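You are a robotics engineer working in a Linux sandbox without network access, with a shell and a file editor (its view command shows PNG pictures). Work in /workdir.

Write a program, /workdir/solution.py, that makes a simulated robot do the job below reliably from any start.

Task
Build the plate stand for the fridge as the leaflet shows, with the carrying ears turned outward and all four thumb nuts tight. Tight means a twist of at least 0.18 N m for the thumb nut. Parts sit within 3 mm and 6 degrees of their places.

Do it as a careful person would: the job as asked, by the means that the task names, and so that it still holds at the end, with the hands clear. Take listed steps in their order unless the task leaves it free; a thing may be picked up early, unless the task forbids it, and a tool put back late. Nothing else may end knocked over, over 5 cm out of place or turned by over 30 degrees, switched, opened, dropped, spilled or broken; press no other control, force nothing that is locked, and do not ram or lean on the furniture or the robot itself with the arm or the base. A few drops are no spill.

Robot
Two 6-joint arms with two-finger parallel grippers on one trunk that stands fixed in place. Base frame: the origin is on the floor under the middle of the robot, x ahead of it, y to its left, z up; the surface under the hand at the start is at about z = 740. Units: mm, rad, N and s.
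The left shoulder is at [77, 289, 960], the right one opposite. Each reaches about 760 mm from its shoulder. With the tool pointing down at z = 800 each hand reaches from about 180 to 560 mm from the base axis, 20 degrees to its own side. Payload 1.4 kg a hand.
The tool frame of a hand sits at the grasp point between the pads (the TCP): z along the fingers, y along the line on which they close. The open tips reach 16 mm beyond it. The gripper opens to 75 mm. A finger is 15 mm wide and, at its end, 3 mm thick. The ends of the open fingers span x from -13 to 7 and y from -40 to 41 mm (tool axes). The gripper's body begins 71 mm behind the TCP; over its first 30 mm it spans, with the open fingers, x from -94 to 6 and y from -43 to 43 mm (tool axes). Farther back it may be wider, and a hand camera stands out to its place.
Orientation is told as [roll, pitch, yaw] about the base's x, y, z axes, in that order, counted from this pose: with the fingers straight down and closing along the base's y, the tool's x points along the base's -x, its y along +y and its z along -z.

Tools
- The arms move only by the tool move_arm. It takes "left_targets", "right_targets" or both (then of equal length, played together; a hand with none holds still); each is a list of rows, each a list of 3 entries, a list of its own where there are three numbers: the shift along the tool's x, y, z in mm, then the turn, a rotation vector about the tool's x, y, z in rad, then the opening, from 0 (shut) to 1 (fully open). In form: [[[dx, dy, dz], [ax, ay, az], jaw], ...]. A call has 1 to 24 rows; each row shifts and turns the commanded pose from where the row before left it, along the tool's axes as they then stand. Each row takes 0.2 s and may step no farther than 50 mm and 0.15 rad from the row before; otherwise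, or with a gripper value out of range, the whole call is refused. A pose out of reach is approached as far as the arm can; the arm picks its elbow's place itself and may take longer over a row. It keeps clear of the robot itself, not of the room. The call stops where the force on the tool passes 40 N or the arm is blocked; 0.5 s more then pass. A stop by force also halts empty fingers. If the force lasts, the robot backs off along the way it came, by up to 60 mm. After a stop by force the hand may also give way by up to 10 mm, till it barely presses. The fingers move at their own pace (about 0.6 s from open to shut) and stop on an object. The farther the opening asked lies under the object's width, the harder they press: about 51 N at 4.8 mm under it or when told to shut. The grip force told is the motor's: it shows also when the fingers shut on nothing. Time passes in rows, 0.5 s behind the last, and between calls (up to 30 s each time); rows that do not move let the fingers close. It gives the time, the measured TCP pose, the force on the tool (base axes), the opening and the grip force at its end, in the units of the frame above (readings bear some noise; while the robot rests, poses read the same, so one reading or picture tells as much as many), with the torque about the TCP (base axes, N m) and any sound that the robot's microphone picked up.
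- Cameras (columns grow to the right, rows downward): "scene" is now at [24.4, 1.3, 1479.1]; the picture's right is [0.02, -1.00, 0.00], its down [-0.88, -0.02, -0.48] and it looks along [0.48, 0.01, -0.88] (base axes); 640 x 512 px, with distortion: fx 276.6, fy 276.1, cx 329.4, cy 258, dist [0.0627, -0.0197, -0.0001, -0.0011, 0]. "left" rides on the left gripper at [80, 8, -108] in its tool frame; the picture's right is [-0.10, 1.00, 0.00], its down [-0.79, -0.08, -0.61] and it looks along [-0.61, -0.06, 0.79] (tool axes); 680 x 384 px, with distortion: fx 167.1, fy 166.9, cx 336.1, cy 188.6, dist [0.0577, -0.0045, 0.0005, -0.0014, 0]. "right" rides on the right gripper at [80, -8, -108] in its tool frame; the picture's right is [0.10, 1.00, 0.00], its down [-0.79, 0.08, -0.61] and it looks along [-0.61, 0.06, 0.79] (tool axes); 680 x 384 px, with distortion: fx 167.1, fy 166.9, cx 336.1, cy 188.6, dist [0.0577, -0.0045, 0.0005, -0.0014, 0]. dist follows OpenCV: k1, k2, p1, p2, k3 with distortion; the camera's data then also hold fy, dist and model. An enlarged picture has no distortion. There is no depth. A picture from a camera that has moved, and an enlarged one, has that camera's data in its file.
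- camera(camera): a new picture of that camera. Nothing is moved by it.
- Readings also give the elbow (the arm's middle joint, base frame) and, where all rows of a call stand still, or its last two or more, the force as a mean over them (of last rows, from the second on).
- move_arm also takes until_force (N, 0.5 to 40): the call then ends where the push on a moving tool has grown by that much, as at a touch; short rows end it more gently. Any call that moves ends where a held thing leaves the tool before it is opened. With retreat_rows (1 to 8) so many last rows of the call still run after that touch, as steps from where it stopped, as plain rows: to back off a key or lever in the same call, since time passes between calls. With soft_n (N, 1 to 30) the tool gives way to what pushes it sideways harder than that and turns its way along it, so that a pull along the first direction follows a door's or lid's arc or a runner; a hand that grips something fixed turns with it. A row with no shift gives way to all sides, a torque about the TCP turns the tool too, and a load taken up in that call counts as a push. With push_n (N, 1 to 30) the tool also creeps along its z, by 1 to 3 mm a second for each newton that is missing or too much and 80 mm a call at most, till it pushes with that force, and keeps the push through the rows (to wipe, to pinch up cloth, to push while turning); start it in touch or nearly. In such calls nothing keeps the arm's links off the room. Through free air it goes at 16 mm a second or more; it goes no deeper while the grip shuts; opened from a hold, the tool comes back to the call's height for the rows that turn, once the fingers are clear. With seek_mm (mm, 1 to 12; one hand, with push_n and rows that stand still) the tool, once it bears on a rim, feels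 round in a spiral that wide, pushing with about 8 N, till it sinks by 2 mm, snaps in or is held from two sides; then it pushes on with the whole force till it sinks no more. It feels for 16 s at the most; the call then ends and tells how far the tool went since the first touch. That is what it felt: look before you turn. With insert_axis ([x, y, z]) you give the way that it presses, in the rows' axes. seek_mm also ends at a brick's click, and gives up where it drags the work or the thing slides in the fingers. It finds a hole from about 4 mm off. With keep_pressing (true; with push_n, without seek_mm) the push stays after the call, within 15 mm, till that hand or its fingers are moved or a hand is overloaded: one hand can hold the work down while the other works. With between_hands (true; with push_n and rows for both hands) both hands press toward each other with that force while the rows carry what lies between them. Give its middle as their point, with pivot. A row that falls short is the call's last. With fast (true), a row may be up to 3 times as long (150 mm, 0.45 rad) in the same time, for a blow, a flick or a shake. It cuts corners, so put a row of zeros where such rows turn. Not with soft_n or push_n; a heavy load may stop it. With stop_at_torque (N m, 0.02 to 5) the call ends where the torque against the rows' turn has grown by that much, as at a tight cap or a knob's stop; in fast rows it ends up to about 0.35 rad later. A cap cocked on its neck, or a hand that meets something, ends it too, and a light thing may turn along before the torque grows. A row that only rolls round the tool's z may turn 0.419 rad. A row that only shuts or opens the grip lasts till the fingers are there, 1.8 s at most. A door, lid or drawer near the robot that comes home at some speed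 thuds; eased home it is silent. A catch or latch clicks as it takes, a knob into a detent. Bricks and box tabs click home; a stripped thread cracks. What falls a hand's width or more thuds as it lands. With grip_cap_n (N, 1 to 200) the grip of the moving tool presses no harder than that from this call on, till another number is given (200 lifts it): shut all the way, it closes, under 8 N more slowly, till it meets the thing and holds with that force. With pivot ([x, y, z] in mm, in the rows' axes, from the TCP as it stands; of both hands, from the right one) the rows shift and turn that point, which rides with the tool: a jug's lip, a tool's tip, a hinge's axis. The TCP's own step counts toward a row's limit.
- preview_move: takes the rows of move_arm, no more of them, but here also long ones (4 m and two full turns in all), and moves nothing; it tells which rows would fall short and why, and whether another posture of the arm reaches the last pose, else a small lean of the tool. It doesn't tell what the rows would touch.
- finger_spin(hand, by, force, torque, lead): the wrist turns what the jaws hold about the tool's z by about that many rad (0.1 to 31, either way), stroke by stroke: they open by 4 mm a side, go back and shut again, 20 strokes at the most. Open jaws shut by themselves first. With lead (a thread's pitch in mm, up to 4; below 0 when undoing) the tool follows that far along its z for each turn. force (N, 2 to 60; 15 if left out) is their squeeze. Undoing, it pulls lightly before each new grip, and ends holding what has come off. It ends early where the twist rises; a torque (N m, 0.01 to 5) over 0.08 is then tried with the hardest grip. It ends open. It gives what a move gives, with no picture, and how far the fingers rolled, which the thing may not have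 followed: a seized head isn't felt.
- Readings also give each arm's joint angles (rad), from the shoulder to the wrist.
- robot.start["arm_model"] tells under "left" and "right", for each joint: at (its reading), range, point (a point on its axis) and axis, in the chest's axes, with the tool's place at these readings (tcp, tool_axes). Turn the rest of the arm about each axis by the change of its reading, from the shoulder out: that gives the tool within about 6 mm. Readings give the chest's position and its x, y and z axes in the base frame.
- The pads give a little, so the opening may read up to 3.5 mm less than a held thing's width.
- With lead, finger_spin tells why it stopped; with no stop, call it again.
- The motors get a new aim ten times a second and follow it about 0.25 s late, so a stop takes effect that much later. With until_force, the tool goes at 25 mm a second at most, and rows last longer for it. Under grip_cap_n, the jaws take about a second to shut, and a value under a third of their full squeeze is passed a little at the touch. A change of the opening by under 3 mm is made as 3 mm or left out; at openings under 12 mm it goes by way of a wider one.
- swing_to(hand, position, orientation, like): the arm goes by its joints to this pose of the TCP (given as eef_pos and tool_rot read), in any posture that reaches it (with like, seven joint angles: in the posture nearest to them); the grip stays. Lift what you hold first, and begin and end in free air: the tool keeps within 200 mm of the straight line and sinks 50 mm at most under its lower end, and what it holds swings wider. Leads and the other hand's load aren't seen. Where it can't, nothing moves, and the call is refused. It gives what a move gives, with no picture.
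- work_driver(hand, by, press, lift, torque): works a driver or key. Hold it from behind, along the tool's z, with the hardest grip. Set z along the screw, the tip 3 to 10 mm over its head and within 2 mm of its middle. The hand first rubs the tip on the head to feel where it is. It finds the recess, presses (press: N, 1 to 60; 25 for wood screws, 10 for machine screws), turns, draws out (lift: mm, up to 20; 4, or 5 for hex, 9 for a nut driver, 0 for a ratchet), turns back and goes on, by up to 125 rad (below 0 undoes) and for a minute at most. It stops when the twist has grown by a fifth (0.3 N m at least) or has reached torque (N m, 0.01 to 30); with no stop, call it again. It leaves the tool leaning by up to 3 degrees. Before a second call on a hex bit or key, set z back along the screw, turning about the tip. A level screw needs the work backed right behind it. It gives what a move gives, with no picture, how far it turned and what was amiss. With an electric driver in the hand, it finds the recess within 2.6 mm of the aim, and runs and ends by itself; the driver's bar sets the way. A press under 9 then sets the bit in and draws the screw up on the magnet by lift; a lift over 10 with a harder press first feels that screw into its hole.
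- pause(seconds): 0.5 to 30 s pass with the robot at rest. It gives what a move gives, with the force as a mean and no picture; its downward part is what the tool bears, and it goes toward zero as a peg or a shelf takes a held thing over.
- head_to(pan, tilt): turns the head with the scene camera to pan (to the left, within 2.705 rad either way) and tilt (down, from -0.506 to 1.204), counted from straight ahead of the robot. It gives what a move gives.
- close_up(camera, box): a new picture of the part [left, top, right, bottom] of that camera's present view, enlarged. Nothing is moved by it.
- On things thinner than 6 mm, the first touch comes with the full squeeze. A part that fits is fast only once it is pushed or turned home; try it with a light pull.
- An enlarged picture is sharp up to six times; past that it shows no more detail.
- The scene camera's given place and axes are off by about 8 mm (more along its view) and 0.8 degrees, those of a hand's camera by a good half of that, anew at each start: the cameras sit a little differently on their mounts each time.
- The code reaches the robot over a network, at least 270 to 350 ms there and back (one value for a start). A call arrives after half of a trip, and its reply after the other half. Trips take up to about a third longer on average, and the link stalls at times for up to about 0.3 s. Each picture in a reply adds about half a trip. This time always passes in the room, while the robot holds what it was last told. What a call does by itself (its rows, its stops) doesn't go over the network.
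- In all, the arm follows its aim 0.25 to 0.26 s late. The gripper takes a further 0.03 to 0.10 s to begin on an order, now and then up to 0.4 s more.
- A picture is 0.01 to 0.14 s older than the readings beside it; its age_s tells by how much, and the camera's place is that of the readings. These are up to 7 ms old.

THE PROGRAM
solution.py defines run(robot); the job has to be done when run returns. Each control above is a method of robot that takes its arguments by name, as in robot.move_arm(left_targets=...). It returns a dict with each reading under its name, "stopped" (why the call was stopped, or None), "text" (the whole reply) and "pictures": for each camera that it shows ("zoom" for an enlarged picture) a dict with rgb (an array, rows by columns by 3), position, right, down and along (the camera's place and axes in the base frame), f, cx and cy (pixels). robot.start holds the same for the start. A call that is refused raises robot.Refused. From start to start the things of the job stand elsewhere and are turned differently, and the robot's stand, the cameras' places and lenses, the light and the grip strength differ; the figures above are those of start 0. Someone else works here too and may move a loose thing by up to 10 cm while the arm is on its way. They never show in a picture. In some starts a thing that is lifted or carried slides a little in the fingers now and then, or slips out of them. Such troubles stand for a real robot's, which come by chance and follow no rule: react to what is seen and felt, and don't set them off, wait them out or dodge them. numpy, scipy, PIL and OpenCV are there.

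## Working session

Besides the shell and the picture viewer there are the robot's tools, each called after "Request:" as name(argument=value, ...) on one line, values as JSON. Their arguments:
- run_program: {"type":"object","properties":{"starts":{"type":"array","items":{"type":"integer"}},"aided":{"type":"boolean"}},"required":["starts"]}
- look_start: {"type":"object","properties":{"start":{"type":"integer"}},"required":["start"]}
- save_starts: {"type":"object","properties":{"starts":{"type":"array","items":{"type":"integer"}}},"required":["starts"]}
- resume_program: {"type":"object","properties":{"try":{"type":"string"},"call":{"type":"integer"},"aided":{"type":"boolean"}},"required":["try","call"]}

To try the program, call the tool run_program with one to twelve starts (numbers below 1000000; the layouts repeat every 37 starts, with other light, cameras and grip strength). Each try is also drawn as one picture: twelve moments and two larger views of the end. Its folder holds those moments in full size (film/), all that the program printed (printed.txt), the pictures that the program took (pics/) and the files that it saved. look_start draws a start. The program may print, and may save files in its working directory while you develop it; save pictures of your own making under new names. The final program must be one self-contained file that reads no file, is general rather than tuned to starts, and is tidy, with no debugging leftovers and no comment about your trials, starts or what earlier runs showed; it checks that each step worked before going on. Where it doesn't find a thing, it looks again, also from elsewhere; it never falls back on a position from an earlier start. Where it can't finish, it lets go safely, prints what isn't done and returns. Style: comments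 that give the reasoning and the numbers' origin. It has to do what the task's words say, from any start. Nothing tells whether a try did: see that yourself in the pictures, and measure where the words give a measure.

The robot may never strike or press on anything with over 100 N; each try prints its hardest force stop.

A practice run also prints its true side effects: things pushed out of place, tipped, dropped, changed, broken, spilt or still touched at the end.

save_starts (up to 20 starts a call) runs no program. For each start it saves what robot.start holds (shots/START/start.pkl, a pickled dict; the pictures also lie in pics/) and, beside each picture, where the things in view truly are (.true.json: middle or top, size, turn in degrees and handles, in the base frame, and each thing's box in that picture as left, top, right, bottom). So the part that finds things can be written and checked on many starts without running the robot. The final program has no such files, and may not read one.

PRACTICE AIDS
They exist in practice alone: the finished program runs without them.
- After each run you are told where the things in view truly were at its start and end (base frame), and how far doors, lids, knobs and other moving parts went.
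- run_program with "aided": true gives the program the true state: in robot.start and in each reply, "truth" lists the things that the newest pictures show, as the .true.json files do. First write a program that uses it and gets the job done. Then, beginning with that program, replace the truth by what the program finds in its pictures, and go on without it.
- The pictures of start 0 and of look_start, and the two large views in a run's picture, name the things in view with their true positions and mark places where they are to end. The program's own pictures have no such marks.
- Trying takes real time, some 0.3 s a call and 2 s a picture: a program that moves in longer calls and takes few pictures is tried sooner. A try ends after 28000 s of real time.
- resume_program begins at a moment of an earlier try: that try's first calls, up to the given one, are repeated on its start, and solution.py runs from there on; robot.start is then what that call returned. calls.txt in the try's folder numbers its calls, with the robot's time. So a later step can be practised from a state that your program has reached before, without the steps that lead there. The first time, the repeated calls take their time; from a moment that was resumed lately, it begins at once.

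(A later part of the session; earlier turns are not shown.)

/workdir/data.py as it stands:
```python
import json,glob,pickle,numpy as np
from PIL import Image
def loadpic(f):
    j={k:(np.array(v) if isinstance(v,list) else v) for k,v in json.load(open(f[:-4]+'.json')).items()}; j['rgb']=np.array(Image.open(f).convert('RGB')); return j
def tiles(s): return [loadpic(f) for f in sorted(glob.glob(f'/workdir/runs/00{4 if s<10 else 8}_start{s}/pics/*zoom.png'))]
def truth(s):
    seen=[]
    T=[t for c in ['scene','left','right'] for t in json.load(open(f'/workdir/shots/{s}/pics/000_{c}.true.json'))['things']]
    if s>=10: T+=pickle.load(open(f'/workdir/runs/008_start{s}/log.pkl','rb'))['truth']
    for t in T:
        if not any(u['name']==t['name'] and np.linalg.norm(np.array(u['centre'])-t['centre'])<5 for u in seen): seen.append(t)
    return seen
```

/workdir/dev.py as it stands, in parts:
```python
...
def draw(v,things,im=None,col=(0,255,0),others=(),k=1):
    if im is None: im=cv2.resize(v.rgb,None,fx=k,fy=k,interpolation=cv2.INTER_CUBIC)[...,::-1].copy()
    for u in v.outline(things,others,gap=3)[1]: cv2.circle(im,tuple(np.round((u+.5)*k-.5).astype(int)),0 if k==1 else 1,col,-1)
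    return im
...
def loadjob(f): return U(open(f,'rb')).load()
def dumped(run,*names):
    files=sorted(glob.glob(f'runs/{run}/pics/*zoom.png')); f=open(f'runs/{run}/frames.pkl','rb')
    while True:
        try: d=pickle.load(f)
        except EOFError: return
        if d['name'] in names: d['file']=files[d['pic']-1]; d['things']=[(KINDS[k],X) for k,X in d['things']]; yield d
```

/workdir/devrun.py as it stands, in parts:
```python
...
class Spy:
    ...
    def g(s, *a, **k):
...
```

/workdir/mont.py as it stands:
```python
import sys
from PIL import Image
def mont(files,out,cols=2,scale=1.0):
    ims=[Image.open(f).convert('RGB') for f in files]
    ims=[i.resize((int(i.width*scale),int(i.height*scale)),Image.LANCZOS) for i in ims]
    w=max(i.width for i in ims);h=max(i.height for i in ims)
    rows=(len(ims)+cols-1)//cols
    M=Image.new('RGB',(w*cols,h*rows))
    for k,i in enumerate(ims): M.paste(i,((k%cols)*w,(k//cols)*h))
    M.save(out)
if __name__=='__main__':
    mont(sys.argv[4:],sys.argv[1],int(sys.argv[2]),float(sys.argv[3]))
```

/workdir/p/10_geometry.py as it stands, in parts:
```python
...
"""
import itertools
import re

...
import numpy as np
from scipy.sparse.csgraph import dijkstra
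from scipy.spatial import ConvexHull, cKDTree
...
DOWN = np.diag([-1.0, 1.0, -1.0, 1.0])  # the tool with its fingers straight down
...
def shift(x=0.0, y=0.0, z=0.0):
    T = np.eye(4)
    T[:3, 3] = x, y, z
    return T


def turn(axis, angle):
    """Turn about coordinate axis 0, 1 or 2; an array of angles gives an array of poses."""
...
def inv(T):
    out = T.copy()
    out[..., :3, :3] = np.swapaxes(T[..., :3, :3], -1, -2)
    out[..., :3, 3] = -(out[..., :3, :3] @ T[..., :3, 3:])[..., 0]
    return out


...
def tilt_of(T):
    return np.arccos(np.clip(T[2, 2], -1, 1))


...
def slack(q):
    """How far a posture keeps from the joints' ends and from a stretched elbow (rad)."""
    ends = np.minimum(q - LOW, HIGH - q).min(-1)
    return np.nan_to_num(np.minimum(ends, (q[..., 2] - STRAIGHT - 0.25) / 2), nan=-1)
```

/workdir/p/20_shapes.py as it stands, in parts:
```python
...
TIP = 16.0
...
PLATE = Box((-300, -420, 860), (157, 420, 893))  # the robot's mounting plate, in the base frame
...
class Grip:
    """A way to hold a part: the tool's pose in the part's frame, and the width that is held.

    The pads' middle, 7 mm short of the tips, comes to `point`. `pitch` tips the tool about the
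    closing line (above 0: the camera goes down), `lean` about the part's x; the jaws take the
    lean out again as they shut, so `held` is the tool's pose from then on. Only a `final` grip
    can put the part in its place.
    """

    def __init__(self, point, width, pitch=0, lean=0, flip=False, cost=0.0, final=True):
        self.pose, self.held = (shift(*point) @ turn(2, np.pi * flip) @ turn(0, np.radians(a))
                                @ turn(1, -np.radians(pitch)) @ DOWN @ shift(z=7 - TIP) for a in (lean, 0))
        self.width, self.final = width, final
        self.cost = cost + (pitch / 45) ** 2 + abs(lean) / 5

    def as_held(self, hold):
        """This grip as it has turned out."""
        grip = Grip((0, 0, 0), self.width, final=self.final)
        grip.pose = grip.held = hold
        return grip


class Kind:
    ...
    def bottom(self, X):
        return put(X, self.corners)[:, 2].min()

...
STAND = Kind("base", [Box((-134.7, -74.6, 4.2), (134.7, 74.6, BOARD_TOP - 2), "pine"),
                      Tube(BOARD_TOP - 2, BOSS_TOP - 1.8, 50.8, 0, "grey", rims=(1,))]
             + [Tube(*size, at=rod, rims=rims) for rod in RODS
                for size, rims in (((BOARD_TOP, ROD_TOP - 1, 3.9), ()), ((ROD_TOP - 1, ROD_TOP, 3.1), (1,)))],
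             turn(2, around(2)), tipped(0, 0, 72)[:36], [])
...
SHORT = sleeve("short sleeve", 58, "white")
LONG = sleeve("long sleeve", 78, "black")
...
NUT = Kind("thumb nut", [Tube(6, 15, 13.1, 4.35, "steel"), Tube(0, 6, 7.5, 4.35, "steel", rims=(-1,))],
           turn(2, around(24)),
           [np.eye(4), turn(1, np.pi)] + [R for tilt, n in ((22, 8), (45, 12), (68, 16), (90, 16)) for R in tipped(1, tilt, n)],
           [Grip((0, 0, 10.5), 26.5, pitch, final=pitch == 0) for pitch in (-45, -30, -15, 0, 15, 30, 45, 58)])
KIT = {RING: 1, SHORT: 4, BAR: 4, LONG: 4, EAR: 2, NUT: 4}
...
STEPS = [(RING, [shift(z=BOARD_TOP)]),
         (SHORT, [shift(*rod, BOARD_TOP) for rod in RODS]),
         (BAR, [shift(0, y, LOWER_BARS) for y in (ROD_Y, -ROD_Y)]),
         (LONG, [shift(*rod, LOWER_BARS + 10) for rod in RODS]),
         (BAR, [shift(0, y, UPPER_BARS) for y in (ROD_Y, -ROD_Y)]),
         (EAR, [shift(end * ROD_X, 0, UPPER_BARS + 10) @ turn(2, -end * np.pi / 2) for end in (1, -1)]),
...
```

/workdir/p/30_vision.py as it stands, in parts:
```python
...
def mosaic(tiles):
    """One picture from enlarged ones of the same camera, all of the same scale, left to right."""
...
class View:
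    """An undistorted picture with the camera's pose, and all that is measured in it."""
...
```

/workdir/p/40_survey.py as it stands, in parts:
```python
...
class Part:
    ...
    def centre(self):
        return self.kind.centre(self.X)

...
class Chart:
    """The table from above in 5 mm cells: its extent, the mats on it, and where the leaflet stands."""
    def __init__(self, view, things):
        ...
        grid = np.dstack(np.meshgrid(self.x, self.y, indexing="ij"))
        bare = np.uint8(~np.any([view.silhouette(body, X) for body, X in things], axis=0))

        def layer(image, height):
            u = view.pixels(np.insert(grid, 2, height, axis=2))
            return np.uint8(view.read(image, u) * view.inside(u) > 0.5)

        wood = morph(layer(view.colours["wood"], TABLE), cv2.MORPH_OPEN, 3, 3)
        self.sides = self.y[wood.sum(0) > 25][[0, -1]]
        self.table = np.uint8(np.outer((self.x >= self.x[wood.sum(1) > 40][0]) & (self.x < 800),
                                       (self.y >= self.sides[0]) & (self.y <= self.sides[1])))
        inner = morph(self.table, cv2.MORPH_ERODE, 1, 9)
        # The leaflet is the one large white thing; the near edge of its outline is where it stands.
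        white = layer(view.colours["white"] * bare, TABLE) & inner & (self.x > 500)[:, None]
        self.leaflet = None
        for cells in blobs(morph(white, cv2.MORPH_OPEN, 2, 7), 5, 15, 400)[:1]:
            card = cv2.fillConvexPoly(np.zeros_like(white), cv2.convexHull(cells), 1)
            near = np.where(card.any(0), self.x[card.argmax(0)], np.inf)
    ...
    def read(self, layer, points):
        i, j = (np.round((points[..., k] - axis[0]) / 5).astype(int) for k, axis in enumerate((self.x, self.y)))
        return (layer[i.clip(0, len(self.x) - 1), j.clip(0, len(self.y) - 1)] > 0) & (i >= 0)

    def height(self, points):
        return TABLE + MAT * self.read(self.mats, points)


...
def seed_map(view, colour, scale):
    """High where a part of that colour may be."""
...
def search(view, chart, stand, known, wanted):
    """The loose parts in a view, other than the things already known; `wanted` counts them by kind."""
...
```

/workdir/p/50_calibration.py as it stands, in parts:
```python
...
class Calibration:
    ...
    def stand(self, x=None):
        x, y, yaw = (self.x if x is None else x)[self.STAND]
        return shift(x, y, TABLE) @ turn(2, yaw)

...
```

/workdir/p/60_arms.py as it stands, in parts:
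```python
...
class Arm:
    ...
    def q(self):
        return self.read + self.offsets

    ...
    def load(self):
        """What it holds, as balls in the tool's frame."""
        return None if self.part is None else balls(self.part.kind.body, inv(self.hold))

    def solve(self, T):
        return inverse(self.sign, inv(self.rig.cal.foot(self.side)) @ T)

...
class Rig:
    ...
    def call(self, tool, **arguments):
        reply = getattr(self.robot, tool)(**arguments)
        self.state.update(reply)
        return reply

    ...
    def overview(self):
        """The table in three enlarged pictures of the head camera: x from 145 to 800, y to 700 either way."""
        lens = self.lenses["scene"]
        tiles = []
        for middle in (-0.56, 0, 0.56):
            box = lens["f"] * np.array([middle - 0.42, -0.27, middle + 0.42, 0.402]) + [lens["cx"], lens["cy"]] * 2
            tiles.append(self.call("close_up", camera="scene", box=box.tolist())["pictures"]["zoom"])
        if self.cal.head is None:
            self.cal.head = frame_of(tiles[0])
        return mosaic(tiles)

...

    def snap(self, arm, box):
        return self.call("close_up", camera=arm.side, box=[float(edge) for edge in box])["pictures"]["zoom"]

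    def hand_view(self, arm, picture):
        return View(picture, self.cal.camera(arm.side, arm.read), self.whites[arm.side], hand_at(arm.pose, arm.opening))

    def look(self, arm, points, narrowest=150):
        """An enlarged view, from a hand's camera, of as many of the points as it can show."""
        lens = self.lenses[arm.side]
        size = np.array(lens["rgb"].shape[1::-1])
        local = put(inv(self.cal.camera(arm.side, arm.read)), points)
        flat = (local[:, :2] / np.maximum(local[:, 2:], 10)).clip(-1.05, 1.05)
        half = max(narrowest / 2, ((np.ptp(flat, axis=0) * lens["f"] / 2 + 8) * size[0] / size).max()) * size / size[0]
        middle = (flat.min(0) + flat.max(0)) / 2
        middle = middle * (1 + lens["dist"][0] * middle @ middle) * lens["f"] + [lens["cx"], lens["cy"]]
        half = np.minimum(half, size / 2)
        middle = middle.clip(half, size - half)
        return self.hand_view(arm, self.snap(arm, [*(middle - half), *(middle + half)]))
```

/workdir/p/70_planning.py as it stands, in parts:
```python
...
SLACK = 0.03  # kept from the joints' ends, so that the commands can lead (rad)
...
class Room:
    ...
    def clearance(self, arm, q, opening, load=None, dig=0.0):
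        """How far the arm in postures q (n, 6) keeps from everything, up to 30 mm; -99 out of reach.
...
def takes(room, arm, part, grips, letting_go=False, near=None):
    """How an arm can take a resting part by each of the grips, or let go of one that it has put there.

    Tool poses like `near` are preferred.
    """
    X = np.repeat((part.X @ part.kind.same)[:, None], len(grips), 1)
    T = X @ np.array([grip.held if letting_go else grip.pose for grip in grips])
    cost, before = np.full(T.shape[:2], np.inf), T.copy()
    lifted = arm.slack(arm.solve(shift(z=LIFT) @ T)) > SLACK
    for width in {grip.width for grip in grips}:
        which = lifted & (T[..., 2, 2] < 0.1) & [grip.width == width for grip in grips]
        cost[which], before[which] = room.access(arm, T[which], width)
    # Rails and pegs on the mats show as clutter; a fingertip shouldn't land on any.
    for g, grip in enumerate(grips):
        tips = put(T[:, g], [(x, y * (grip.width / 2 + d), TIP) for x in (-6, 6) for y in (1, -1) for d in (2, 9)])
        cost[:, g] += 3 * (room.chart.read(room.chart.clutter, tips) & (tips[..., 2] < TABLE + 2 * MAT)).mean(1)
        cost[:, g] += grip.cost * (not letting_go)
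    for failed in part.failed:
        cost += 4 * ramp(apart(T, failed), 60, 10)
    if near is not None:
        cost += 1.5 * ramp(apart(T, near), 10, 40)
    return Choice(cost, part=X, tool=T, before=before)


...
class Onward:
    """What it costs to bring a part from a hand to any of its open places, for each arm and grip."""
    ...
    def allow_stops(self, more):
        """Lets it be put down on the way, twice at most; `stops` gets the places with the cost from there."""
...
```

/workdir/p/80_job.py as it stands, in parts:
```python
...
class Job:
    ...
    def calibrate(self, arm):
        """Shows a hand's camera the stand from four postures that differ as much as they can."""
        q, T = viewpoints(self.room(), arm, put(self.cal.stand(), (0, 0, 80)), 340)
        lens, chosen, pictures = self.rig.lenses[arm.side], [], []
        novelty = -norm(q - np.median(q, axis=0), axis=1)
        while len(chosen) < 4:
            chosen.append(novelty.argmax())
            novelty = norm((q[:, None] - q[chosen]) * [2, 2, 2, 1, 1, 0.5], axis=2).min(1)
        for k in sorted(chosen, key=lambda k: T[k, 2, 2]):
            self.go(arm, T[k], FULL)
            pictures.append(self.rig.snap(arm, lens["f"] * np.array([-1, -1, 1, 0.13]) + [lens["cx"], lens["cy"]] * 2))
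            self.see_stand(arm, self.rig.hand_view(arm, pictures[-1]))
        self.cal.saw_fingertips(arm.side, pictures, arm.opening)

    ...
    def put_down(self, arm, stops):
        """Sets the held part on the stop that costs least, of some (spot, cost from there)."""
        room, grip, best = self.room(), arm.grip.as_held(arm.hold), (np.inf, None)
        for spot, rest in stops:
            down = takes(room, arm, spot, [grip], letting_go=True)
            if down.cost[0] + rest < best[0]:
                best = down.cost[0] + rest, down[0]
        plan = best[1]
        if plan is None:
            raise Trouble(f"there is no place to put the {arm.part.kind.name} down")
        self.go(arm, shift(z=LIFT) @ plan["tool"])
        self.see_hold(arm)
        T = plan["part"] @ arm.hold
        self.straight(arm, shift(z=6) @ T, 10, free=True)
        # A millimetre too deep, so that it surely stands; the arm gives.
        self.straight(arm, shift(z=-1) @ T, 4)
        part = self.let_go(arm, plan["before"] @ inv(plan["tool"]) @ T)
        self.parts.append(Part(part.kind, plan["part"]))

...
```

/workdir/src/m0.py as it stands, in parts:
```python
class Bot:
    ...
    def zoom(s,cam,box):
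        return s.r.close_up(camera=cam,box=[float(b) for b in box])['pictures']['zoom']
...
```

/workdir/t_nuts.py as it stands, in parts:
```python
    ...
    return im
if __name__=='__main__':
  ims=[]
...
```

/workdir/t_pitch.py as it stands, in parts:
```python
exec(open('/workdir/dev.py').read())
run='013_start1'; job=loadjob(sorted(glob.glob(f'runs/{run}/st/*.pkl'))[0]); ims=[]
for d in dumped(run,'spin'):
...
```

```bash
cd /workdir; python3 mont.py tmp/m.jpg 2 0.9 runs/014_start7/ov/0052_part.jpg runs/014_start7/ov/0114_part.jpg runs/014_start14/ov/0052_part.jpg runs/014_start14/ov/0058_closer.jpg; python3 mont.py tmp/m2.jpg 1 0.9 runs/014_start7/ov/0050_survey.jpg runs/014_start7/ov/0056_survey.jpg runs/014_start14/ov/0050_survey.jpg; grep survey runs/014_start7/log.txt | cut -c1-700 | sed -n '2,4p'
```

```text
[47 t139] survey [338.58 -74.32] 107 err [-4.42 -0.32  0.  ] tilt 0 dyaw -0.1 [('ri', 343, -506, 752, 6, 0.87), ('sh', 521, -407, 776, 0, 0.79), ('sh', 407, 604, 757, 88, 0.6), ('sh', 401, 688, 757, 92, 0.53), ('sh', 599, 637, 758, 92, 0.52), ('ba', 434, 233, 761, 0, 0.95), ('ba', 488, 228, 761, 1, 0.95), ('ba', 541, 223, 761, 1, 0.95), ('ba', 601, 220, 753, 1, 0.81), ('lo', 581, -299, 786, 0, 0.63), ('lo', 582, -462, 786, 0, 0.61), ('lo', 578, 590, 758, 88, 0.58), ('lo', 582, -408, 786, 0, 0.57), ('ea', 356, 314, 761, 0, 0.68), ('ea', 344, 156, 761, 0, 0.67), ('th', 269, -291, 750, 29, 0.8), ('th', 729, -439, 753, 91, 0.71), ('th', 488, 605, 755, 4, 0.67), ('th', 316, 605, 756, 14, 0.57)]
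[50 t139] survey [338.61 -74.32] 107 err [-4.39 -0.32  0.  ] tilt 0 dyaw -0.1 [('ri', 343, -506, 752, 6, 0.88), ('sh', 521, -407, 776, 0, 0.79), ('sh', 407, 603, 757, 88, 0.57), ('sh', 317, 691, 757, 86, 0.55), ('sh', 599, 637, 758, 92, 0.51), ('ba', 434, 233, 761, 0, 0.95), ('ba', 488, 228, 761, 0, 0.95), ('ba', 541, 223, 761, 1, 0.93), ('ba', 601, 220, 753, 0, 0.8), ('lo', 582, -462, 786, 0, 0.67), ('lo', 582, -299, 786, 0, 0.63), ('lo', 582, -407, 786, 0, 0.62), ('lo', 636, 538, 757, 88, 0.57), ('ea', 344, 156, 761, 1, 0.73), ('ea', 356, 314, 761, 0, 0.69), ('th', 269, -291, 750, 27, 0.82), ('th', 488, 605, 755, 3, 0.68), ('th', 489, 688, 756, 5, 0.59), ('th', 732, -437, 753, 90, 0.55)]
[56 t202]  survey [338.62 -74.32] 107 err [-4.38 -0.32  0.  ] tilt 0 dyaw -0.1 [('ri', 339, -498, 756, 2, 0.5), ('sh', 521, -407, 776, 0, 0.76), ('sh', 407, 603, 757, 88, 0.57), ('sh', 317, 691, 757, 86, 0.53), ('ba', 434, 233, 761, 0, 0.95), ('ba', 541, 223, 761, 1, 0.95), ('ba', 488, 228, 761, 0, 0.95), ('ba', 601, 220, 753, 0, 0.8), ('lo', 582, -462, 786, 0, 0.64), ('lo', 581, -299, 786, 0, 0.62), ('lo', 582, -408, 786, 0, 0.6), ('lo', 644, 554, 758, 85, 0.54), ('ea', 344, 156, 761, 1, 0.73), ('ea', 356, 314, 761, 0, 0.7), ('th', 269, -289, 750, 40, 0.82), ('th', 729, -439, 753, 91, 0.73), ('th', 488, 605, 755, 4, 0.7), ('th', 492, 683, 757, 167, 0.56)]
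```

View /workdir/tmp/m.jpg

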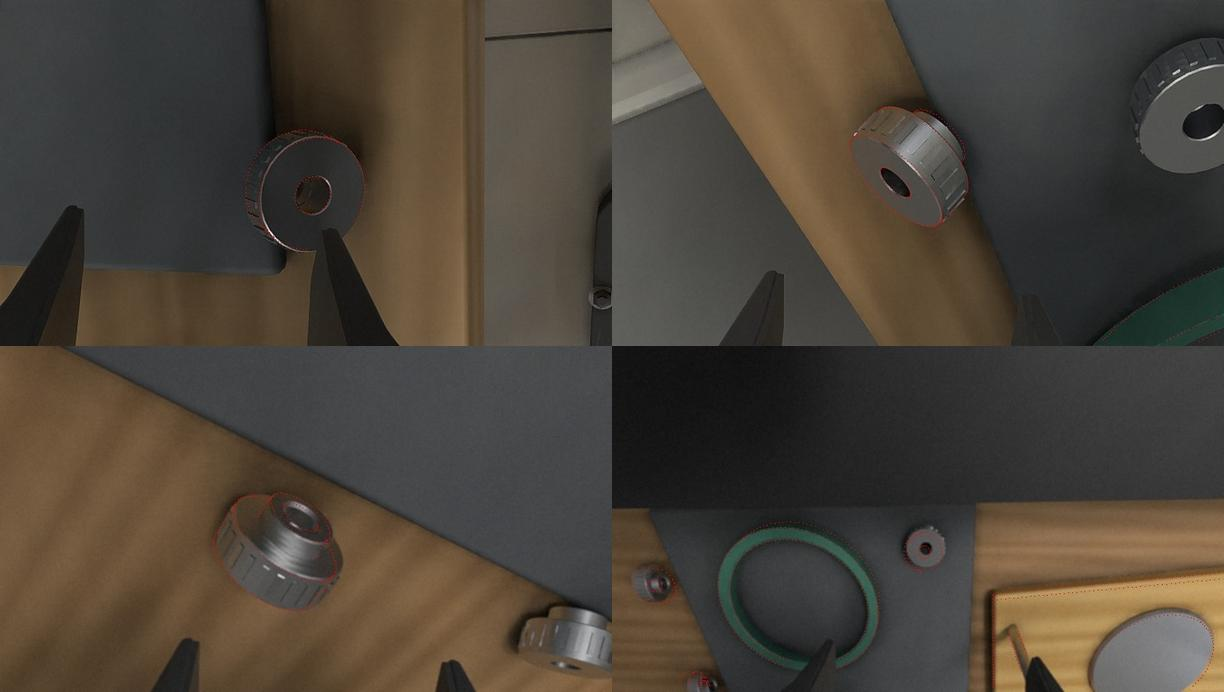

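View /workdir/tmp/m2.jpg

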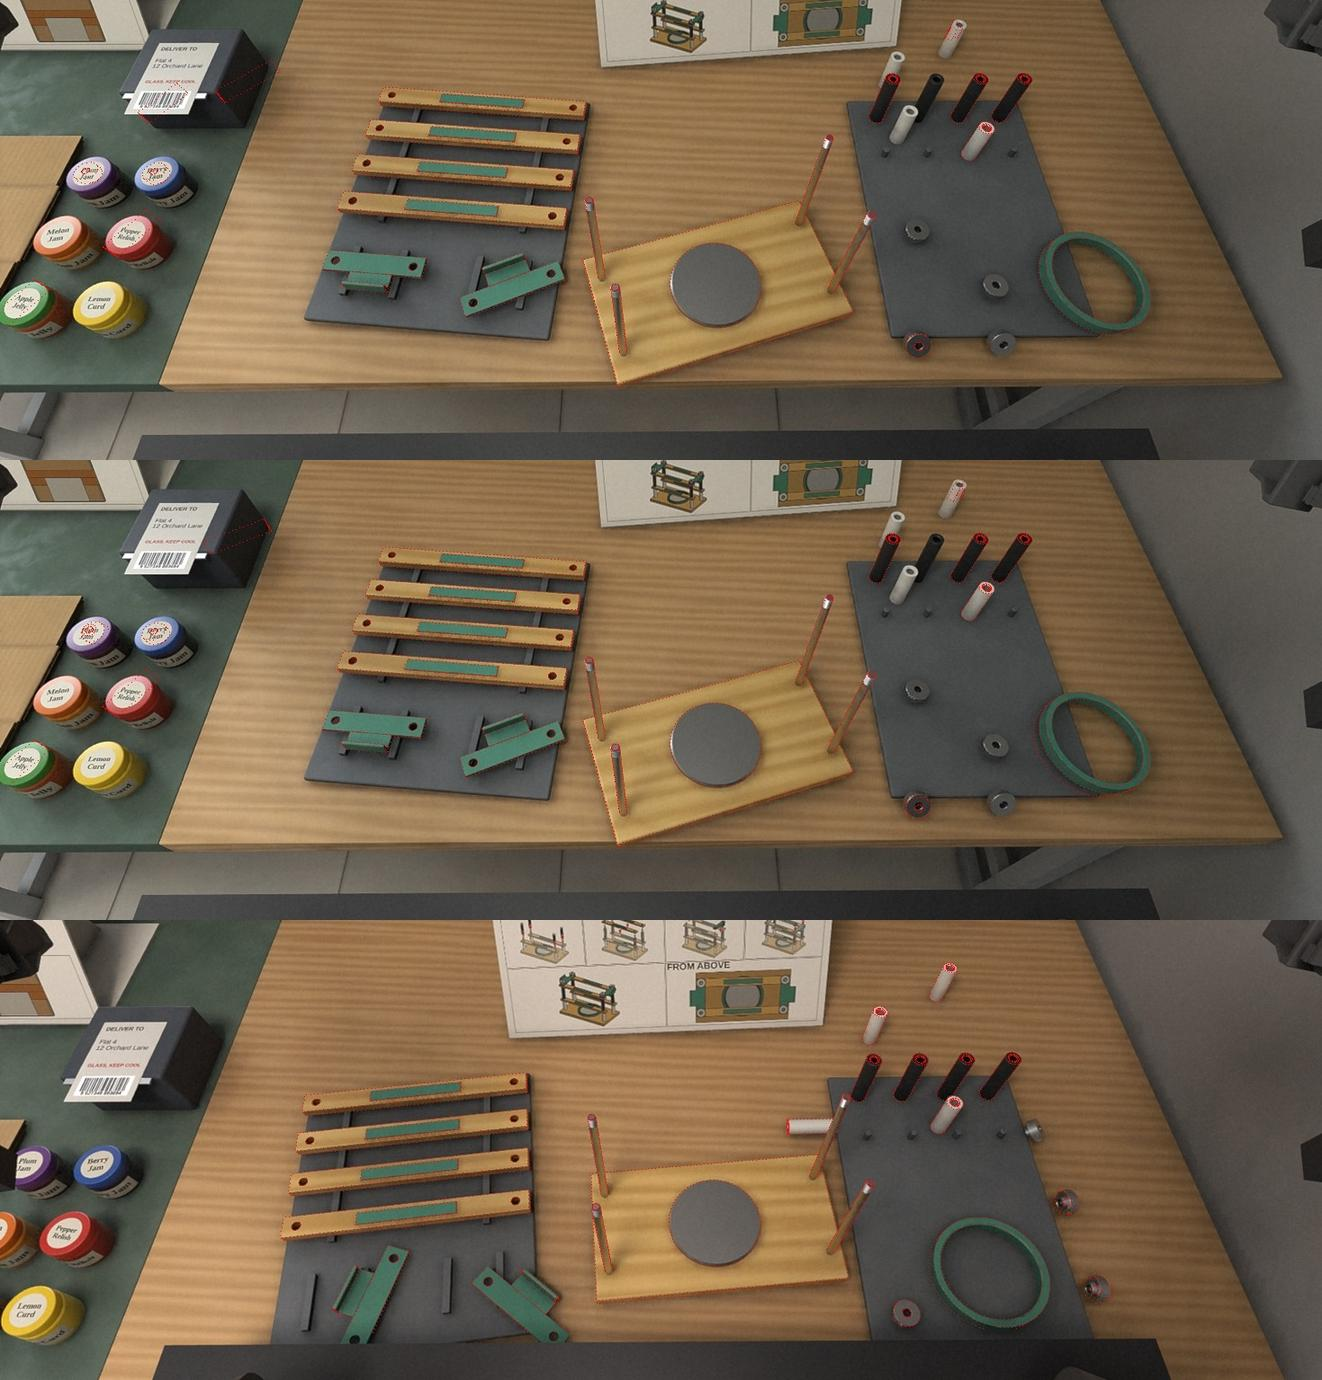

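```bash
cd /workdir; cat dev.py; cat t_survey.py sv.sh; cat t_flow.py; ls runs/014_start7/st runs/014_start14/st
```

```text
import glob,time,pickle,sys
for _f in sorted(glob.glob('/workdir/p/[1-9]*.py')): exec(compile(open(_f).read(),_f,'exec'))
from data import *
np.set_printoptions(precision=2,suppress=True,linewidth=170)
def draw(v,things,im=None,col=(0,255,0),others=(),k=1):
    if im is None: im=cv2.resize(v.rgb,None,fx=k,fy=k,interpolation=cv2.INTER_CUBIC)[...,::-1].copy()
    for u in v.outline(things,others,gap=3)[1]: cv2.circle(im,tuple(np.round((u+.5)*k-.5).astype(int)),0 if k==1 else 1,col,-1)
    return im
def grid(ims,cols,f,scale=1):
    h=max(i.shape[0] for i in ims);w=max(i.shape[1] for i in ims); M=np.zeros((h*((len(ims)+cols-1)//cols),w*cols,3),np.uint8)
    for n,i in enumerate(ims): M[n//cols*h:n//cols*h+i.shape[0],n%cols*w:n%cols*w+i.shape[1]]=i
    cv2.imwrite(f,M if scale==1 else cv2.resize(M,None,fx=scale,fy=scale,interpolation=cv2.INTER_AREA))
def frames(run,pat):
    """(call, picture file, line) for logged lines"""
    calls=[l.split() for l in open(f'runs/{run}/calls.txt')]; shots=[int(c[0]) for c in calls if c[-1]=='close_up']
    files=dict(zip(shots,sorted(glob.glob(f'runs/{run}/pics/*zoom.png'))))
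    for l in open(f'runs/{run}/log.txt'):
        m=re.match(r'\[(\d+) t\d+\]\s*'+pat,l)
        if m: yield int(m[1]),files[int(m[1])],l
KINDS={k.name:k for k in [STAND,*KIT]}
class U(pickle.Unpickler):
    def persistent_load(s,i): return None if i=='robot' else globals()[i[6:]] if i.startswith('class ') else KINDS[i]
    def find_class(s,m,n): return globals()[n] if 'run_path' in m else super().find_class(m,n)
def loadjob(f): return U(open(f,'rb')).load()
def dumped(run,*names):
    files=sorted(glob.glob(f'runs/{run}/pics/*zoom.png')); f=open(f'runs/{run}/frames.pkl','rb')
    while True:
        try: d=pickle.load(f)
        except EOFError: return
        if d['name'] in names: d['file']=files[d['pic']-1]; d['things']=[(KINDS[k],X) for k,X in d['things']]; yield d
exec(open('/workdir/dev.py').read())
NAMES={'plate ring':RING,'plate bar':BAR,'carrying ear':EAR,'short sleeve':SHORT,'long sleeve':LONG,'thumb nut':NUT}
out={}
for s in map(int,sys.argv[1:]):
    t0=time.time(); P=mosaic(tiles(s)); white=table_colour(P['rgb']); tr=truth(s)
    v=View(P,frame_of(P),white); f=find_stand(v,[])
    t=[t for t in tr if t['name']=='plate stand base'][0]; B=shift(*t['centre'][:2],TABLE)@turn(2,np.radians(t['yaw']))
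    if angle_between(B,f.X)>1.5: B=B@turn(2,np.pi)
    C=B@inv(f.X); v=View(P,C@frame_of(P),white,[([PLATE],np.eye(4))]); t1=time.time()
    chart=Chart(v,[(STAND.body,B)]); parts=search(v,chart,B,[(STAND.body,B)],KIT)
    chart=Chart(v,[(STAND.body,B)]+[p.thing for p in parts]); cv2.imwrite(f'tmp/ch{s}.png',np.uint8(np.dstack([chart.table*90,chart.mats*120,chart.clutter*255]))[::-1,::-1])
    print(s,'stand %.2f'%f.good,'t %.1f %.1f'%(t1-t0,time.time()-t1),chart.sides,None if chart.leaflet is None else chart.leaflet.round().ravel())
    for n,k in NAMES.items():
        mine=[p for p in parts if p.kind is k]; T=[t for t in tr if t['name']==n]; txt=''; bad=len(mine)!=KIT[k]
        for p in mine:
            d=[p.centre-t['centre'] for t in T]; d=min(d,key=norm) if d else np.ones(3)*99
            txt+=' | %.2f T%d '%(p.good,np.degrees(tilt_of(p.X)))+('%.0f,%.0f,%.0f'%tuple(d) if norm(d)<25 else '@%.0f,%.0f'%tuple(p.centre[:2]))
            bad|=p.good<SURE or 6<norm(d)<25
        if bad: print('  ','!!' if len(mine)!=KIT[k] else '  ',k.name[:5],txt)
    cv2.imwrite(f'tmp/sv{s}.png',draw(v,[(STAND.body,B)]+[p.thing for p in parts],col=(0,0,255)))
    pickle.dump((B,[(p.kind.name,p.X,p.good) for p in parts],chart.__dict__),open(f'tmp/sv{s}.pkl','wb'))
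export OMP_NUM_THREADS=1; (python3 t_survey.py $(seq 0 9) > tmp/a.txt 2>&1 & python3 t_survey.py $(seq 10 19) > tmp/b.txt 2>&1; wait); cat tmp/a.txt tmp/b.txt | sed 's/np.float64//g'
# the planner alone, with an ideal robot and ideal eyes
exec(open('/workdir/t_plan.py').read().split("if __name__")[0])
class IdealRig(Rig):
    def __init__(s):
        st=pickle.load(open('shots/0/start.pkl','rb')); s.state=dict(st); s.lenses=st['pictures']; s.rows=0
        s.cal=Calibration({side: inv(read_pose(st, side)) @ frame_of(st['pictures'][side]) for side in SIDES}, None)
        s.arms=[Arm(s,side) for side in SIDES]
    def setq(s,arm,q):
        T=forward(arm.sign,q); s.state[arm.side+'_eef_pos']=T[:3,3]; s.state[arm.side+'_tool_rot']=Rotation.from_matrix((T@DOWN)[:3,:3]).as_euler('xyz'); s.state[arm.side+'_joint angles']=np.insert(q,2,0); arm.aim=q
    def follow(s,paths,free=0,**k):
        for arm,p in paths.items():
            assert np.isfinite(p).all(); s.setq(arm,p[-1]); s.rows+=len(p)+5
    def get_in_step(s,arm): pass
    def set_jaws(s,o,**k):
        for arm,v in o.items(): arm.jaw=v; s.state[arm.side+'_opening']=max(v,8)
    def call(s,*a,**k): return {'text':'twist'}
class IdealJob(Job):
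    def __init__(s,n):
        s.rig=IdealRig(); s.cal,s.arms=s.rig.cal,s.rig.arms; B,s.parts,s.chart=load(n); s.cal.move_stand(B); s.seated=[]; s.ghosts=[]; s.searched=[]; s.txt=''
    def survey(s):
        for a in s.arms: s.park(a)
    def see_stand(s,arm,view=None): return s.cal.stand()
    def is_seated(s,arm,kind,Y): return True
    def look_closer(s,t): s.txt+=' look'
    def hunt(s): return False
    def home(s,arm,count,X):
        if count==1: s.txt+="[%.1f,%.1f]"%stroke(arm,X,np.arange(-3.2,3.21,.1))
        return count>1
    def see_part(s,*a): pass
    def see_hold(s,*a): pass
    def check_hold(s,*a): pass
    def calibrate(s,arm): s.txt+=' vp%d'%len(viewpoints(s.room(),arm,put(s.cal.stand(),(0,0,80)),340)[0])
    def pick(s,arm,part,onward):
        X=part.X; super().pick(arm,part,onward); s.txt+=' %s%s%d'%(part.kind.name[:2],arm.side[0].upper(),np.degrees(tilt_of(arm.hold@DOWN)))+('l' if angle_between(arm.grip.pose,arm.grip.held)>.01 else '')+('x%d'%put(arm.hold,(0,0,9))[0] if part.kind is BAR else '')
    def put_down(s,*a): super().put_down(*a); s.txt+='>(%d,%d,%d)'%tuple(s.parts[-1].X[:3,3])
    def seat(s,arm,plan): super().seat(arm,plan); s.txt+='v%d'%plan['drop'] if plan['drop'] else ''
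for n in map(int,sys.argv[1:]):
    j=IdealJob(n); t0=time.time(); j.begin()
    for a in j.arms: j.calibrate(a)
    for kind,places in STEPS:
        places=list(places)
        for _ in range(12):
            places=j.open_places(kind,places)
            if not places: break
            try: j.advance(kind,places)
            except Trouble as t:
                j.txt+=f' !!{t} {[(p.centre.round(),int(np.degrees(tilt_of(p.X)))) for p in j.parts if p.kind is kind]}'.replace('array',''); j.seated+=[(kind,Y) for Y in places]; j.parts=[p for p in j.parts if p.kind is not kind or kind is BAR]
                for a in j.arms: a.part=None; a.jaw=30; j.rig.setq(a,a.solve(park_pose(a)))
                break
    print(n,'t%d rows%d'%(time.time()-t0,j.rig.rows),j.txt,flush=True)
runs/014_start14/st:
50.pkl
56.pkl
58.pkl
60.pkl
62.pkl
64.pkl
67.pkl
69.pkl
72.pkl
75.pkl
78.pkl

runs/014_start7/st:
100.pkl
106.pkl
112.pkl
50.pkl
56.pkl
63.pkl
69.pkl
71.pkl
74.pkl
77.pkl
80.pkl
82.pkl
88.pkl
94.pkl
```

```bash
cd /workdir; export OMP_NUM_THREADS=1; cat > t_tilt.py <<'E'
exec(open('dev.py').read())
for run,st in (('014_start7',50),('014_start14',50)):
    j=loadjob(f'runs/{run}/st/{st}.pkl')
    for d in dumped(run,'part'):
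        for k,X in d['things']:
            if k is NUT and tilt_of(X)>0.6:
                p=Part(NUT,X); j.parts=[q for q in j.parts if q.kind is not NUT]
                room=j.room(); print(run,d['call'],p.centre,X[:3,2],'bottom',NUT.bottom(X),j.chart.height(p.centre))
                for arm in j.arms[1:]:
                    print('  take',takes(room,arm,p,NUT.grips).cost)
                    on=Onward(room,j.arms,NUT,j.cal.stand(),STEPS[-1][1]); on.allow_stops([]); print('  onward',on.cost[arm])
                    T=(X@NUT.same)[:,None]@np.array([g.pose for g in NUT.grips]); q=arm.solve(T)
                    print('  reach',(arm.slack(q)>SLACK).sum(0),'clear',room.clearance(arm,q.reshape(-1,6),40.5,dig=9).reshape(24,-1).max(0))
E
python3 t_tilt.py
```

```text
014_start7 52 [ 269.56 -289.83  750.28] [-0.64  0.09  0.76] bottom 739.7082706091568 740.0
  take [ 1. inf inf inf inf inf inf inf]
  onward [ inf 3.07 3.07 0.07 3.07 3.07 3.07  inf]
  reach [19 19 12  0  0  0  0  0] clear [ 12.96  -8.28   7.12 -99.   -99.   -99.   -99.   -99.  ]
014_start7 52 [ 732.32 -437.08  753.19] [ 0.51  0.86 -0.01] bottom 740.0314139378562 740.0
  take [inf inf inf inf inf inf inf inf]
  onward [ inf 3.07 3.07 0.07 3.07 3.07 3.07  inf]
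  reach [0 0 0 0 0 0 0 0] clear [-99. -99. -99. -99. -99. -99. -99. -99.]
014_start7 114 [ 269.56 -289.83  750.28] [-0.64  0.09  0.76] bottom 739.7082706091568 740.0
  take [ 1. inf inf inf inf inf inf inf]
  onward [ inf 3.07 3.07 0.07 3.07 3.07 3.07  inf]
  reach [19 19 12  0  0  0  0  0] clear [ 12.96  -8.28   7.12 -99.   -99.   -99.   -99.   -99.  ]
014_start7 114 [ 704.89 -425.97  753.09] [-0.63 -0.77  0.  ] bottom 739.9831288008614 740.0
  take [5.48  inf  inf  inf  inf  inf  inf  inf]
  onward [ inf 3.07 3.07 0.07 3.07 3.07 3.07  inf]
  reach [5 8 8 6 0 5 6 6] clear [  1.86 -22.95 -32.08 -36.2  -99.   -41.7  -31.61 -17.76]
014_start7 114 [ 270.8  -377.5   754.92] [-0.73  0.    0.68] bottom 744.2800406878059 740.0
  take [4.83  inf  inf  inf  inf  inf  inf  inf]
  onward [ inf 3.07 3.07 0.07 3.07 3.07 3.07  inf]
  reach [17 15 12  2  0  1  0  0] clear [  2.13  -3.62   0.17 -54.   -99.   -52.79 -99.   -99.  ]
014_start14 52 [ 327.1  -469.29  755.14] [ 0.04 -1.    0.04] bottom 741.9897717335344 740.0
  take [inf inf inf inf inf inf inf inf]
  onward [ inf 3.05 3.05 0.05 3.05 3.05 3.05  inf]
  reach [0 0 0 0 0 0 7 7] clear [-99.   -99.   -99.   -99.   -99.   -99.   -59.14 -32.27]
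014_start14 52 [ 233.91 -469.31  752.46] [-0.37  0.81  0.45] bottom 740.105754241084 740.0
  take [5.02  inf  inf  inf  inf  inf  inf  inf]
  onward [ inf 3.05 3.05 0.05 3.05 3.05 3.05  inf]
  reach [14 11  9  0  0  0  0  0] clear [  4.17   8.91  -2.06 -99.   -99.   -99.   -99.   -99.  ]
```

```bash
cd /workdir; python3 - <<'E'
import re
def sub(f,a,b,n=1):
    s=open(f).read(); assert s.count(a)>=1,(f,a); open(f,'w').write(s.replace(a,b) if n==0 else s.replace(a,b,n))
open('ed.py','w').write('''def sub(f,a,b,n=1):
    import glob
    f=glob.glob(f'/workdir/p/{f}*.py')[0] if f[0].isdigit() else f
    s=open(f).read(); assert s.count(a)>=1,(f,a); assert n==0 or s.count(a)==n,(f,a,s.count(a)); open(f,'w').write(s.replace(a,b))
''')
exec(open('ed.py').read())
sub('60','''            tiles.append(self.call("close_up", camera="scene", box=box.tolist())["pictures"]["zoom"])
''','''            tiles.append(self.snap("scene", box))
''')
sub('60','''    def snap(self, arm, box):
        return self.call("close_up", camera=arm.side, box=[float(edge) for edge in box])["pictures"]["zoom"]
''','''    def snap(self, camera, box):
        """An enlarged picture of a box, which is pushed inside the camera's view if need be."""
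        size = np.array(self.lenses[camera]["rgb"].shape[1::-1])
        extent = np.minimum(np.subtract(box[2:], box[:2]), size)
        corner = np.clip(box[:2], 0, size - extent)
        return self.call("close_up", camera=camera, box=np.r_[corner, corner + extent].round(2).tolist())["pictures"]["zoom"]
''')
sub('60','''        half = np.minimum(half, size / 2)
        middle = middle.clip(half, size - half)
        return self.hand_view(arm, self.snap(arm, [*(middle - half), *(middle + half)]))''','''        return self.hand_view(arm, self.snap(arm.side, np.r_[middle - half, middle + half]))''')
sub('80','self.rig.snap(arm, lens','self.rig.snap(arm.side, lens')
sub('40','''        self.sides = self.y[wood.sum(0) > 25][[0, -1]]
''','''        # Nothing hides the table over its whole depth, so a gap in the wood is its end.
        runs, _ = label(wood.sum(0) > 6)
        self.sides = self.y[(runs == np.bincount(runs, wood.sum(0)).argmax()) & (wood.sum(0) > 25)][[0, -1]]
''')
sub('10','from scipy.sparse','from scipy.ndimage import label\nfrom scipy.sparse')
sub('20','''    can put the part in its place.
    """

    def __init__(self, point, width, pitch=0, lean=0, flip=False, cost=0.0, final=True):
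        self.pose, self.held = (shift(*point) @ turn(2, np.pi * flip) @ turn(0, np.radians(a))
                                @ turn(1, -np.radians(pitch)) @ DOWN @ shift(z=7 - TIP) for a in (lean, 0))
''','''    can put the part in its place. A part that rights itself may be put down `settle` degrees
    aslant; `release` is its pose then, counted from that in which it comes to rest.
    """

    def __init__(self, point, width, pitch=0, lean=0, flip=False, cost=0.0, final=True, settle=0):
        self.pose, self.held = (shift(*point) @ turn(2, np.pi * flip) @ turn(0, np.radians(a))
                                @ turn(1, -np.radians(pitch)) @ DOWN @ shift(z=7 - TIP) for a in (lean, 0))
        self.release = shift(*point) @ shift(z=abs(settle) / 10) @ turn(1, np.radians(settle)) @ inv(shift(*point))
''')
sub('20','''        grip = Grip((0, 0, 0), self.width, final=self.final)
''','''        grip = copy.copy(self)
''')
sub('10','import itertools\n','import copy\nimport itertools\n')
sub('20','''           [Grip((0, 0, 10.5), 26.5, pitch, final=pitch == 0) for pitch in (-45, -30, -15, 0, 15, 30, 45, 58)])''',
'''           # It falls back on its hub from up to 38 degrees, as its weight lies 9.6 mm over a foot 7.5 mm in radius.
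           [Grip((0, 0, 10.5), 26.5, pitch, final=pitch == 0, settle=np.clip(0.45 * pitch, -20, 20))
            for pitch in (-45, -30, -15, 0, 15, 30, 45, 60)])''')
sub('70','T = X @ np.array([grip.held if letting_go else grip.pose','T = X @ np.array([grip.release @ grip.held if letting_go else grip.pose')
sub('80','T = plan["part"] @ arm.hold\n','T = plan["part"] @ grip.release @ arm.hold\n')
E
cat > t_sv2.py <<'E'
# survey again on a run's first pictures
exec(open('dev.py').read())
import json
def loadpic(f):
    d=json.load(open(f[:-4]+'.json')); d['rgb']=cv2.imread(f)[...,::-1].copy(); return d
def overview(run,d):
    files=sorted(glob.glob(f'runs/{run}/pics/*zoom.png')); k=files.index(d['file']); return mosaic([loadpic(f) for f in files[k-2:k+1]])
if __name__=='__main__':
  for run in sys.argv[1:]:
    j=loadjob(sorted(glob.glob(f'runs/{run}/st/*.pkl'))[0])
    for d in list(dumped(run,'survey'))[:3]:
        v=View(overview(run,d),d['camera'],j.rig.whites['scene'],[([PLATE],np.eye(4))]); B=d['things'][0][1]
        chart=Chart(v,[(STAND.body,B)]); parts=search(v,chart,B,[(STAND.body,B)],KIT)
        print(run,d['call'],chart.sides,[(p.kind.name[:2],*map(int,p.centre[:2]),int(np.degrees(tilt_of(p.X))),round(p.good,2)) for p in parts if p.kind in (NUT,SHORT,LONG)])
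        cv2.imwrite('tmp/x.png',np.vstack([draw(v,[p.thing for p in parts],col=(0,0,255)),np.uint8(255*np.dstack([v.colours['steel'],seed_map(v,'steel',1.0),v.colours['white']]))]))
E
export OMP_NUM_THREADS=1; python3 t_tilt.py | grep -A2 "^014"; python3 t_sv2.py 014_start14 014_start7
```

```text
014_start7 52 [ 269.56 -289.83  750.28] [-0.64  0.09  0.76] bottom 739.7082706091568 740.0
  take [ 1. inf inf inf inf inf inf inf]
  onward [3.07 3.07 3.07 0.07 3.07 3.07 3.07 3.07]
--
014_start7 52 [ 732.32 -437.08  753.19] [ 0.51  0.86 -0.01] bottom 740.0314139378562 740.0
  take [inf inf inf inf inf inf inf inf]
  onward [3.07 3.07 3.07 0.07 3.07 3.07 3.07 3.07]
--
014_start7 114 [ 269.56 -289.83  750.28] [-0.64  0.09  0.76] bottom 739.7082706091568 740.0
  take [ 1. inf inf inf inf inf inf inf]
  onward [3.07 3.07 3.07 0.07 3.07 3.07 3.07 3.07]
--
014_start7 114 [ 704.89 -425.97  753.09] [-0.63 -0.77  0.  ] bottom 739.9831288008614 740.0
  take [5.48  inf  inf  inf  inf  inf  inf  inf]
  onward [3.07 3.07 3.07 0.07 3.07 3.07 3.07 3.07]
--
014_start7 114 [ 270.8  -377.5   754.92] [-0.73  0.    0.68] bottom 744.2800406878059 740.0
  take [4.83  inf  inf  inf  inf  inf  inf  inf]
  onward [3.07 3.07 3.07 0.07 3.07 3.07 3.07 3.07]
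--
014_start14 52 [ 327.1  -469.29  755.14] [ 0.04 -1.    0.04] bottom 741.9897717335344 740.0
  take [inf inf inf inf inf inf inf inf]
  onward [3.05 3.05 3.05 0.05 3.05 3.05 3.05 3.05]
--
014_start14 52 [ 233.91 -469.31  752.46] [-0.37  0.81  0.45] bottom 740.105754241084 740.0
  take [5.02  inf  inf  inf  inf  inf  inf  inf]
  onward [3.05 3.05 3.05 0.05 3.05 3.05 3.05 3.05]
014_start14 8 [-625.  570.] [('sh', 447, -338, 0, 0.79), ('sh', 588, -277, 0, 0.76), ('sh', 662, -382, 0, 0.74), ('sh', 443, -182, 92, 0.67), ('lo', 494, -301, 0, 0.66), ('lo', 496, -410, 0, 0.65), ('lo', 493, -247, 0, 0.64), ('lo', 495, -356, 0, 0.57), ('th', 219, -254, 25, 0.84), ('th', 245, -459, 39, 0.62), ('th', 344, -459, 40, 0.6)]
014_start14 47 [-630.  565.] [('sh', 576, -282, 0, 0.74), ('sh', 649, -388, 0, 0.73), ('sh', 434, -342, 0, 0.67), ('sh', 431, -186, 92, 0.62), ('lo', 482, -306, 0, 0.66), ('lo', 481, -251, 0, 0.65), ('lo', 483, -414, 0, 0.62), ('lo', 482, -360, 0, 0.57), ('th', 208, -258, 24, 0.89), ('th', 330, -459, 17, 0.7), ('th', 232, -460, 40, 0.61)]
014_start14 50 [-630.  565.] [('sh', 576, -282, 0, 0.74), ('sh', 649, -388, 0, 0.72), ('sh', 435, -342, 0, 0.69), ('sh', 431, -186, 92, 0.64), ('lo', 482, -306, 0, 0.66), ('lo', 483, -414, 0, 0.66), ('lo', 481, -251, 0, 0.64), ('lo', 482, -360, 0, 0.6), ('th', 208, -258, 24, 0.92), ('th', 330, -459, 18, 0.67), ('th', 231, -464, 62, 0.65)]
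014_start7 8 [-670.  530.] [('sh', 525, -397, 0, 0.81), ('sh', 645, -313, 2, 0.78), ('sh', 550, -309, 0, 0.76), ('sh', 706, -408, 0, 0.65), ('lo', 586, -451, 0, 0.69), ('lo', 585, -288, 0, 0.63), ('lo', 586, -397, 0, 0.6), ('lo', 585, -342, 0, 0.52), ('th', 272, -284, 30, 0.79), ('th', 271, -377, 44, 0.73)]
014_start7 47 [-680.  515.] [('sh', 521, -407, 0, 0.79), ('sh', 547, -320, 0, 0.78), ('sh', 642, -324, 2, 0.78), ('sh', 701, -420, 0, 0.63), ('lo', 581, -299, 0, 0.63), ('lo', 582, -462, 0, 0.61), ('lo', 582, -408, 0, 0.57), ('lo', 581, -353, 0, 0.57), ('th', 269, -291, 29, 0.8), ('th', 267, -385, 44, 0.76), ('th', 408, -316, 31, 0.67)]
014_start7 50 [-680.  515.] [('sh', 521, -407, 0, 0.79), ('sh', 547, -320, 0, 0.78), ('sh', 642, -324, 2, 0.77), ('sh', 701, -420, 0, 0.65), ('lo', 582, -462, 0, 0.67), ('lo', 582, -299, 0, 0.63), ('lo', 582, -407, 0, 0.62), ('lo', 581, -353, 0, 0.56), ('th', 269, -291, 27, 0.82), ('th', 267, -385, 44, 0.76), ('th', 408, -316, 31, 0.67)]
```

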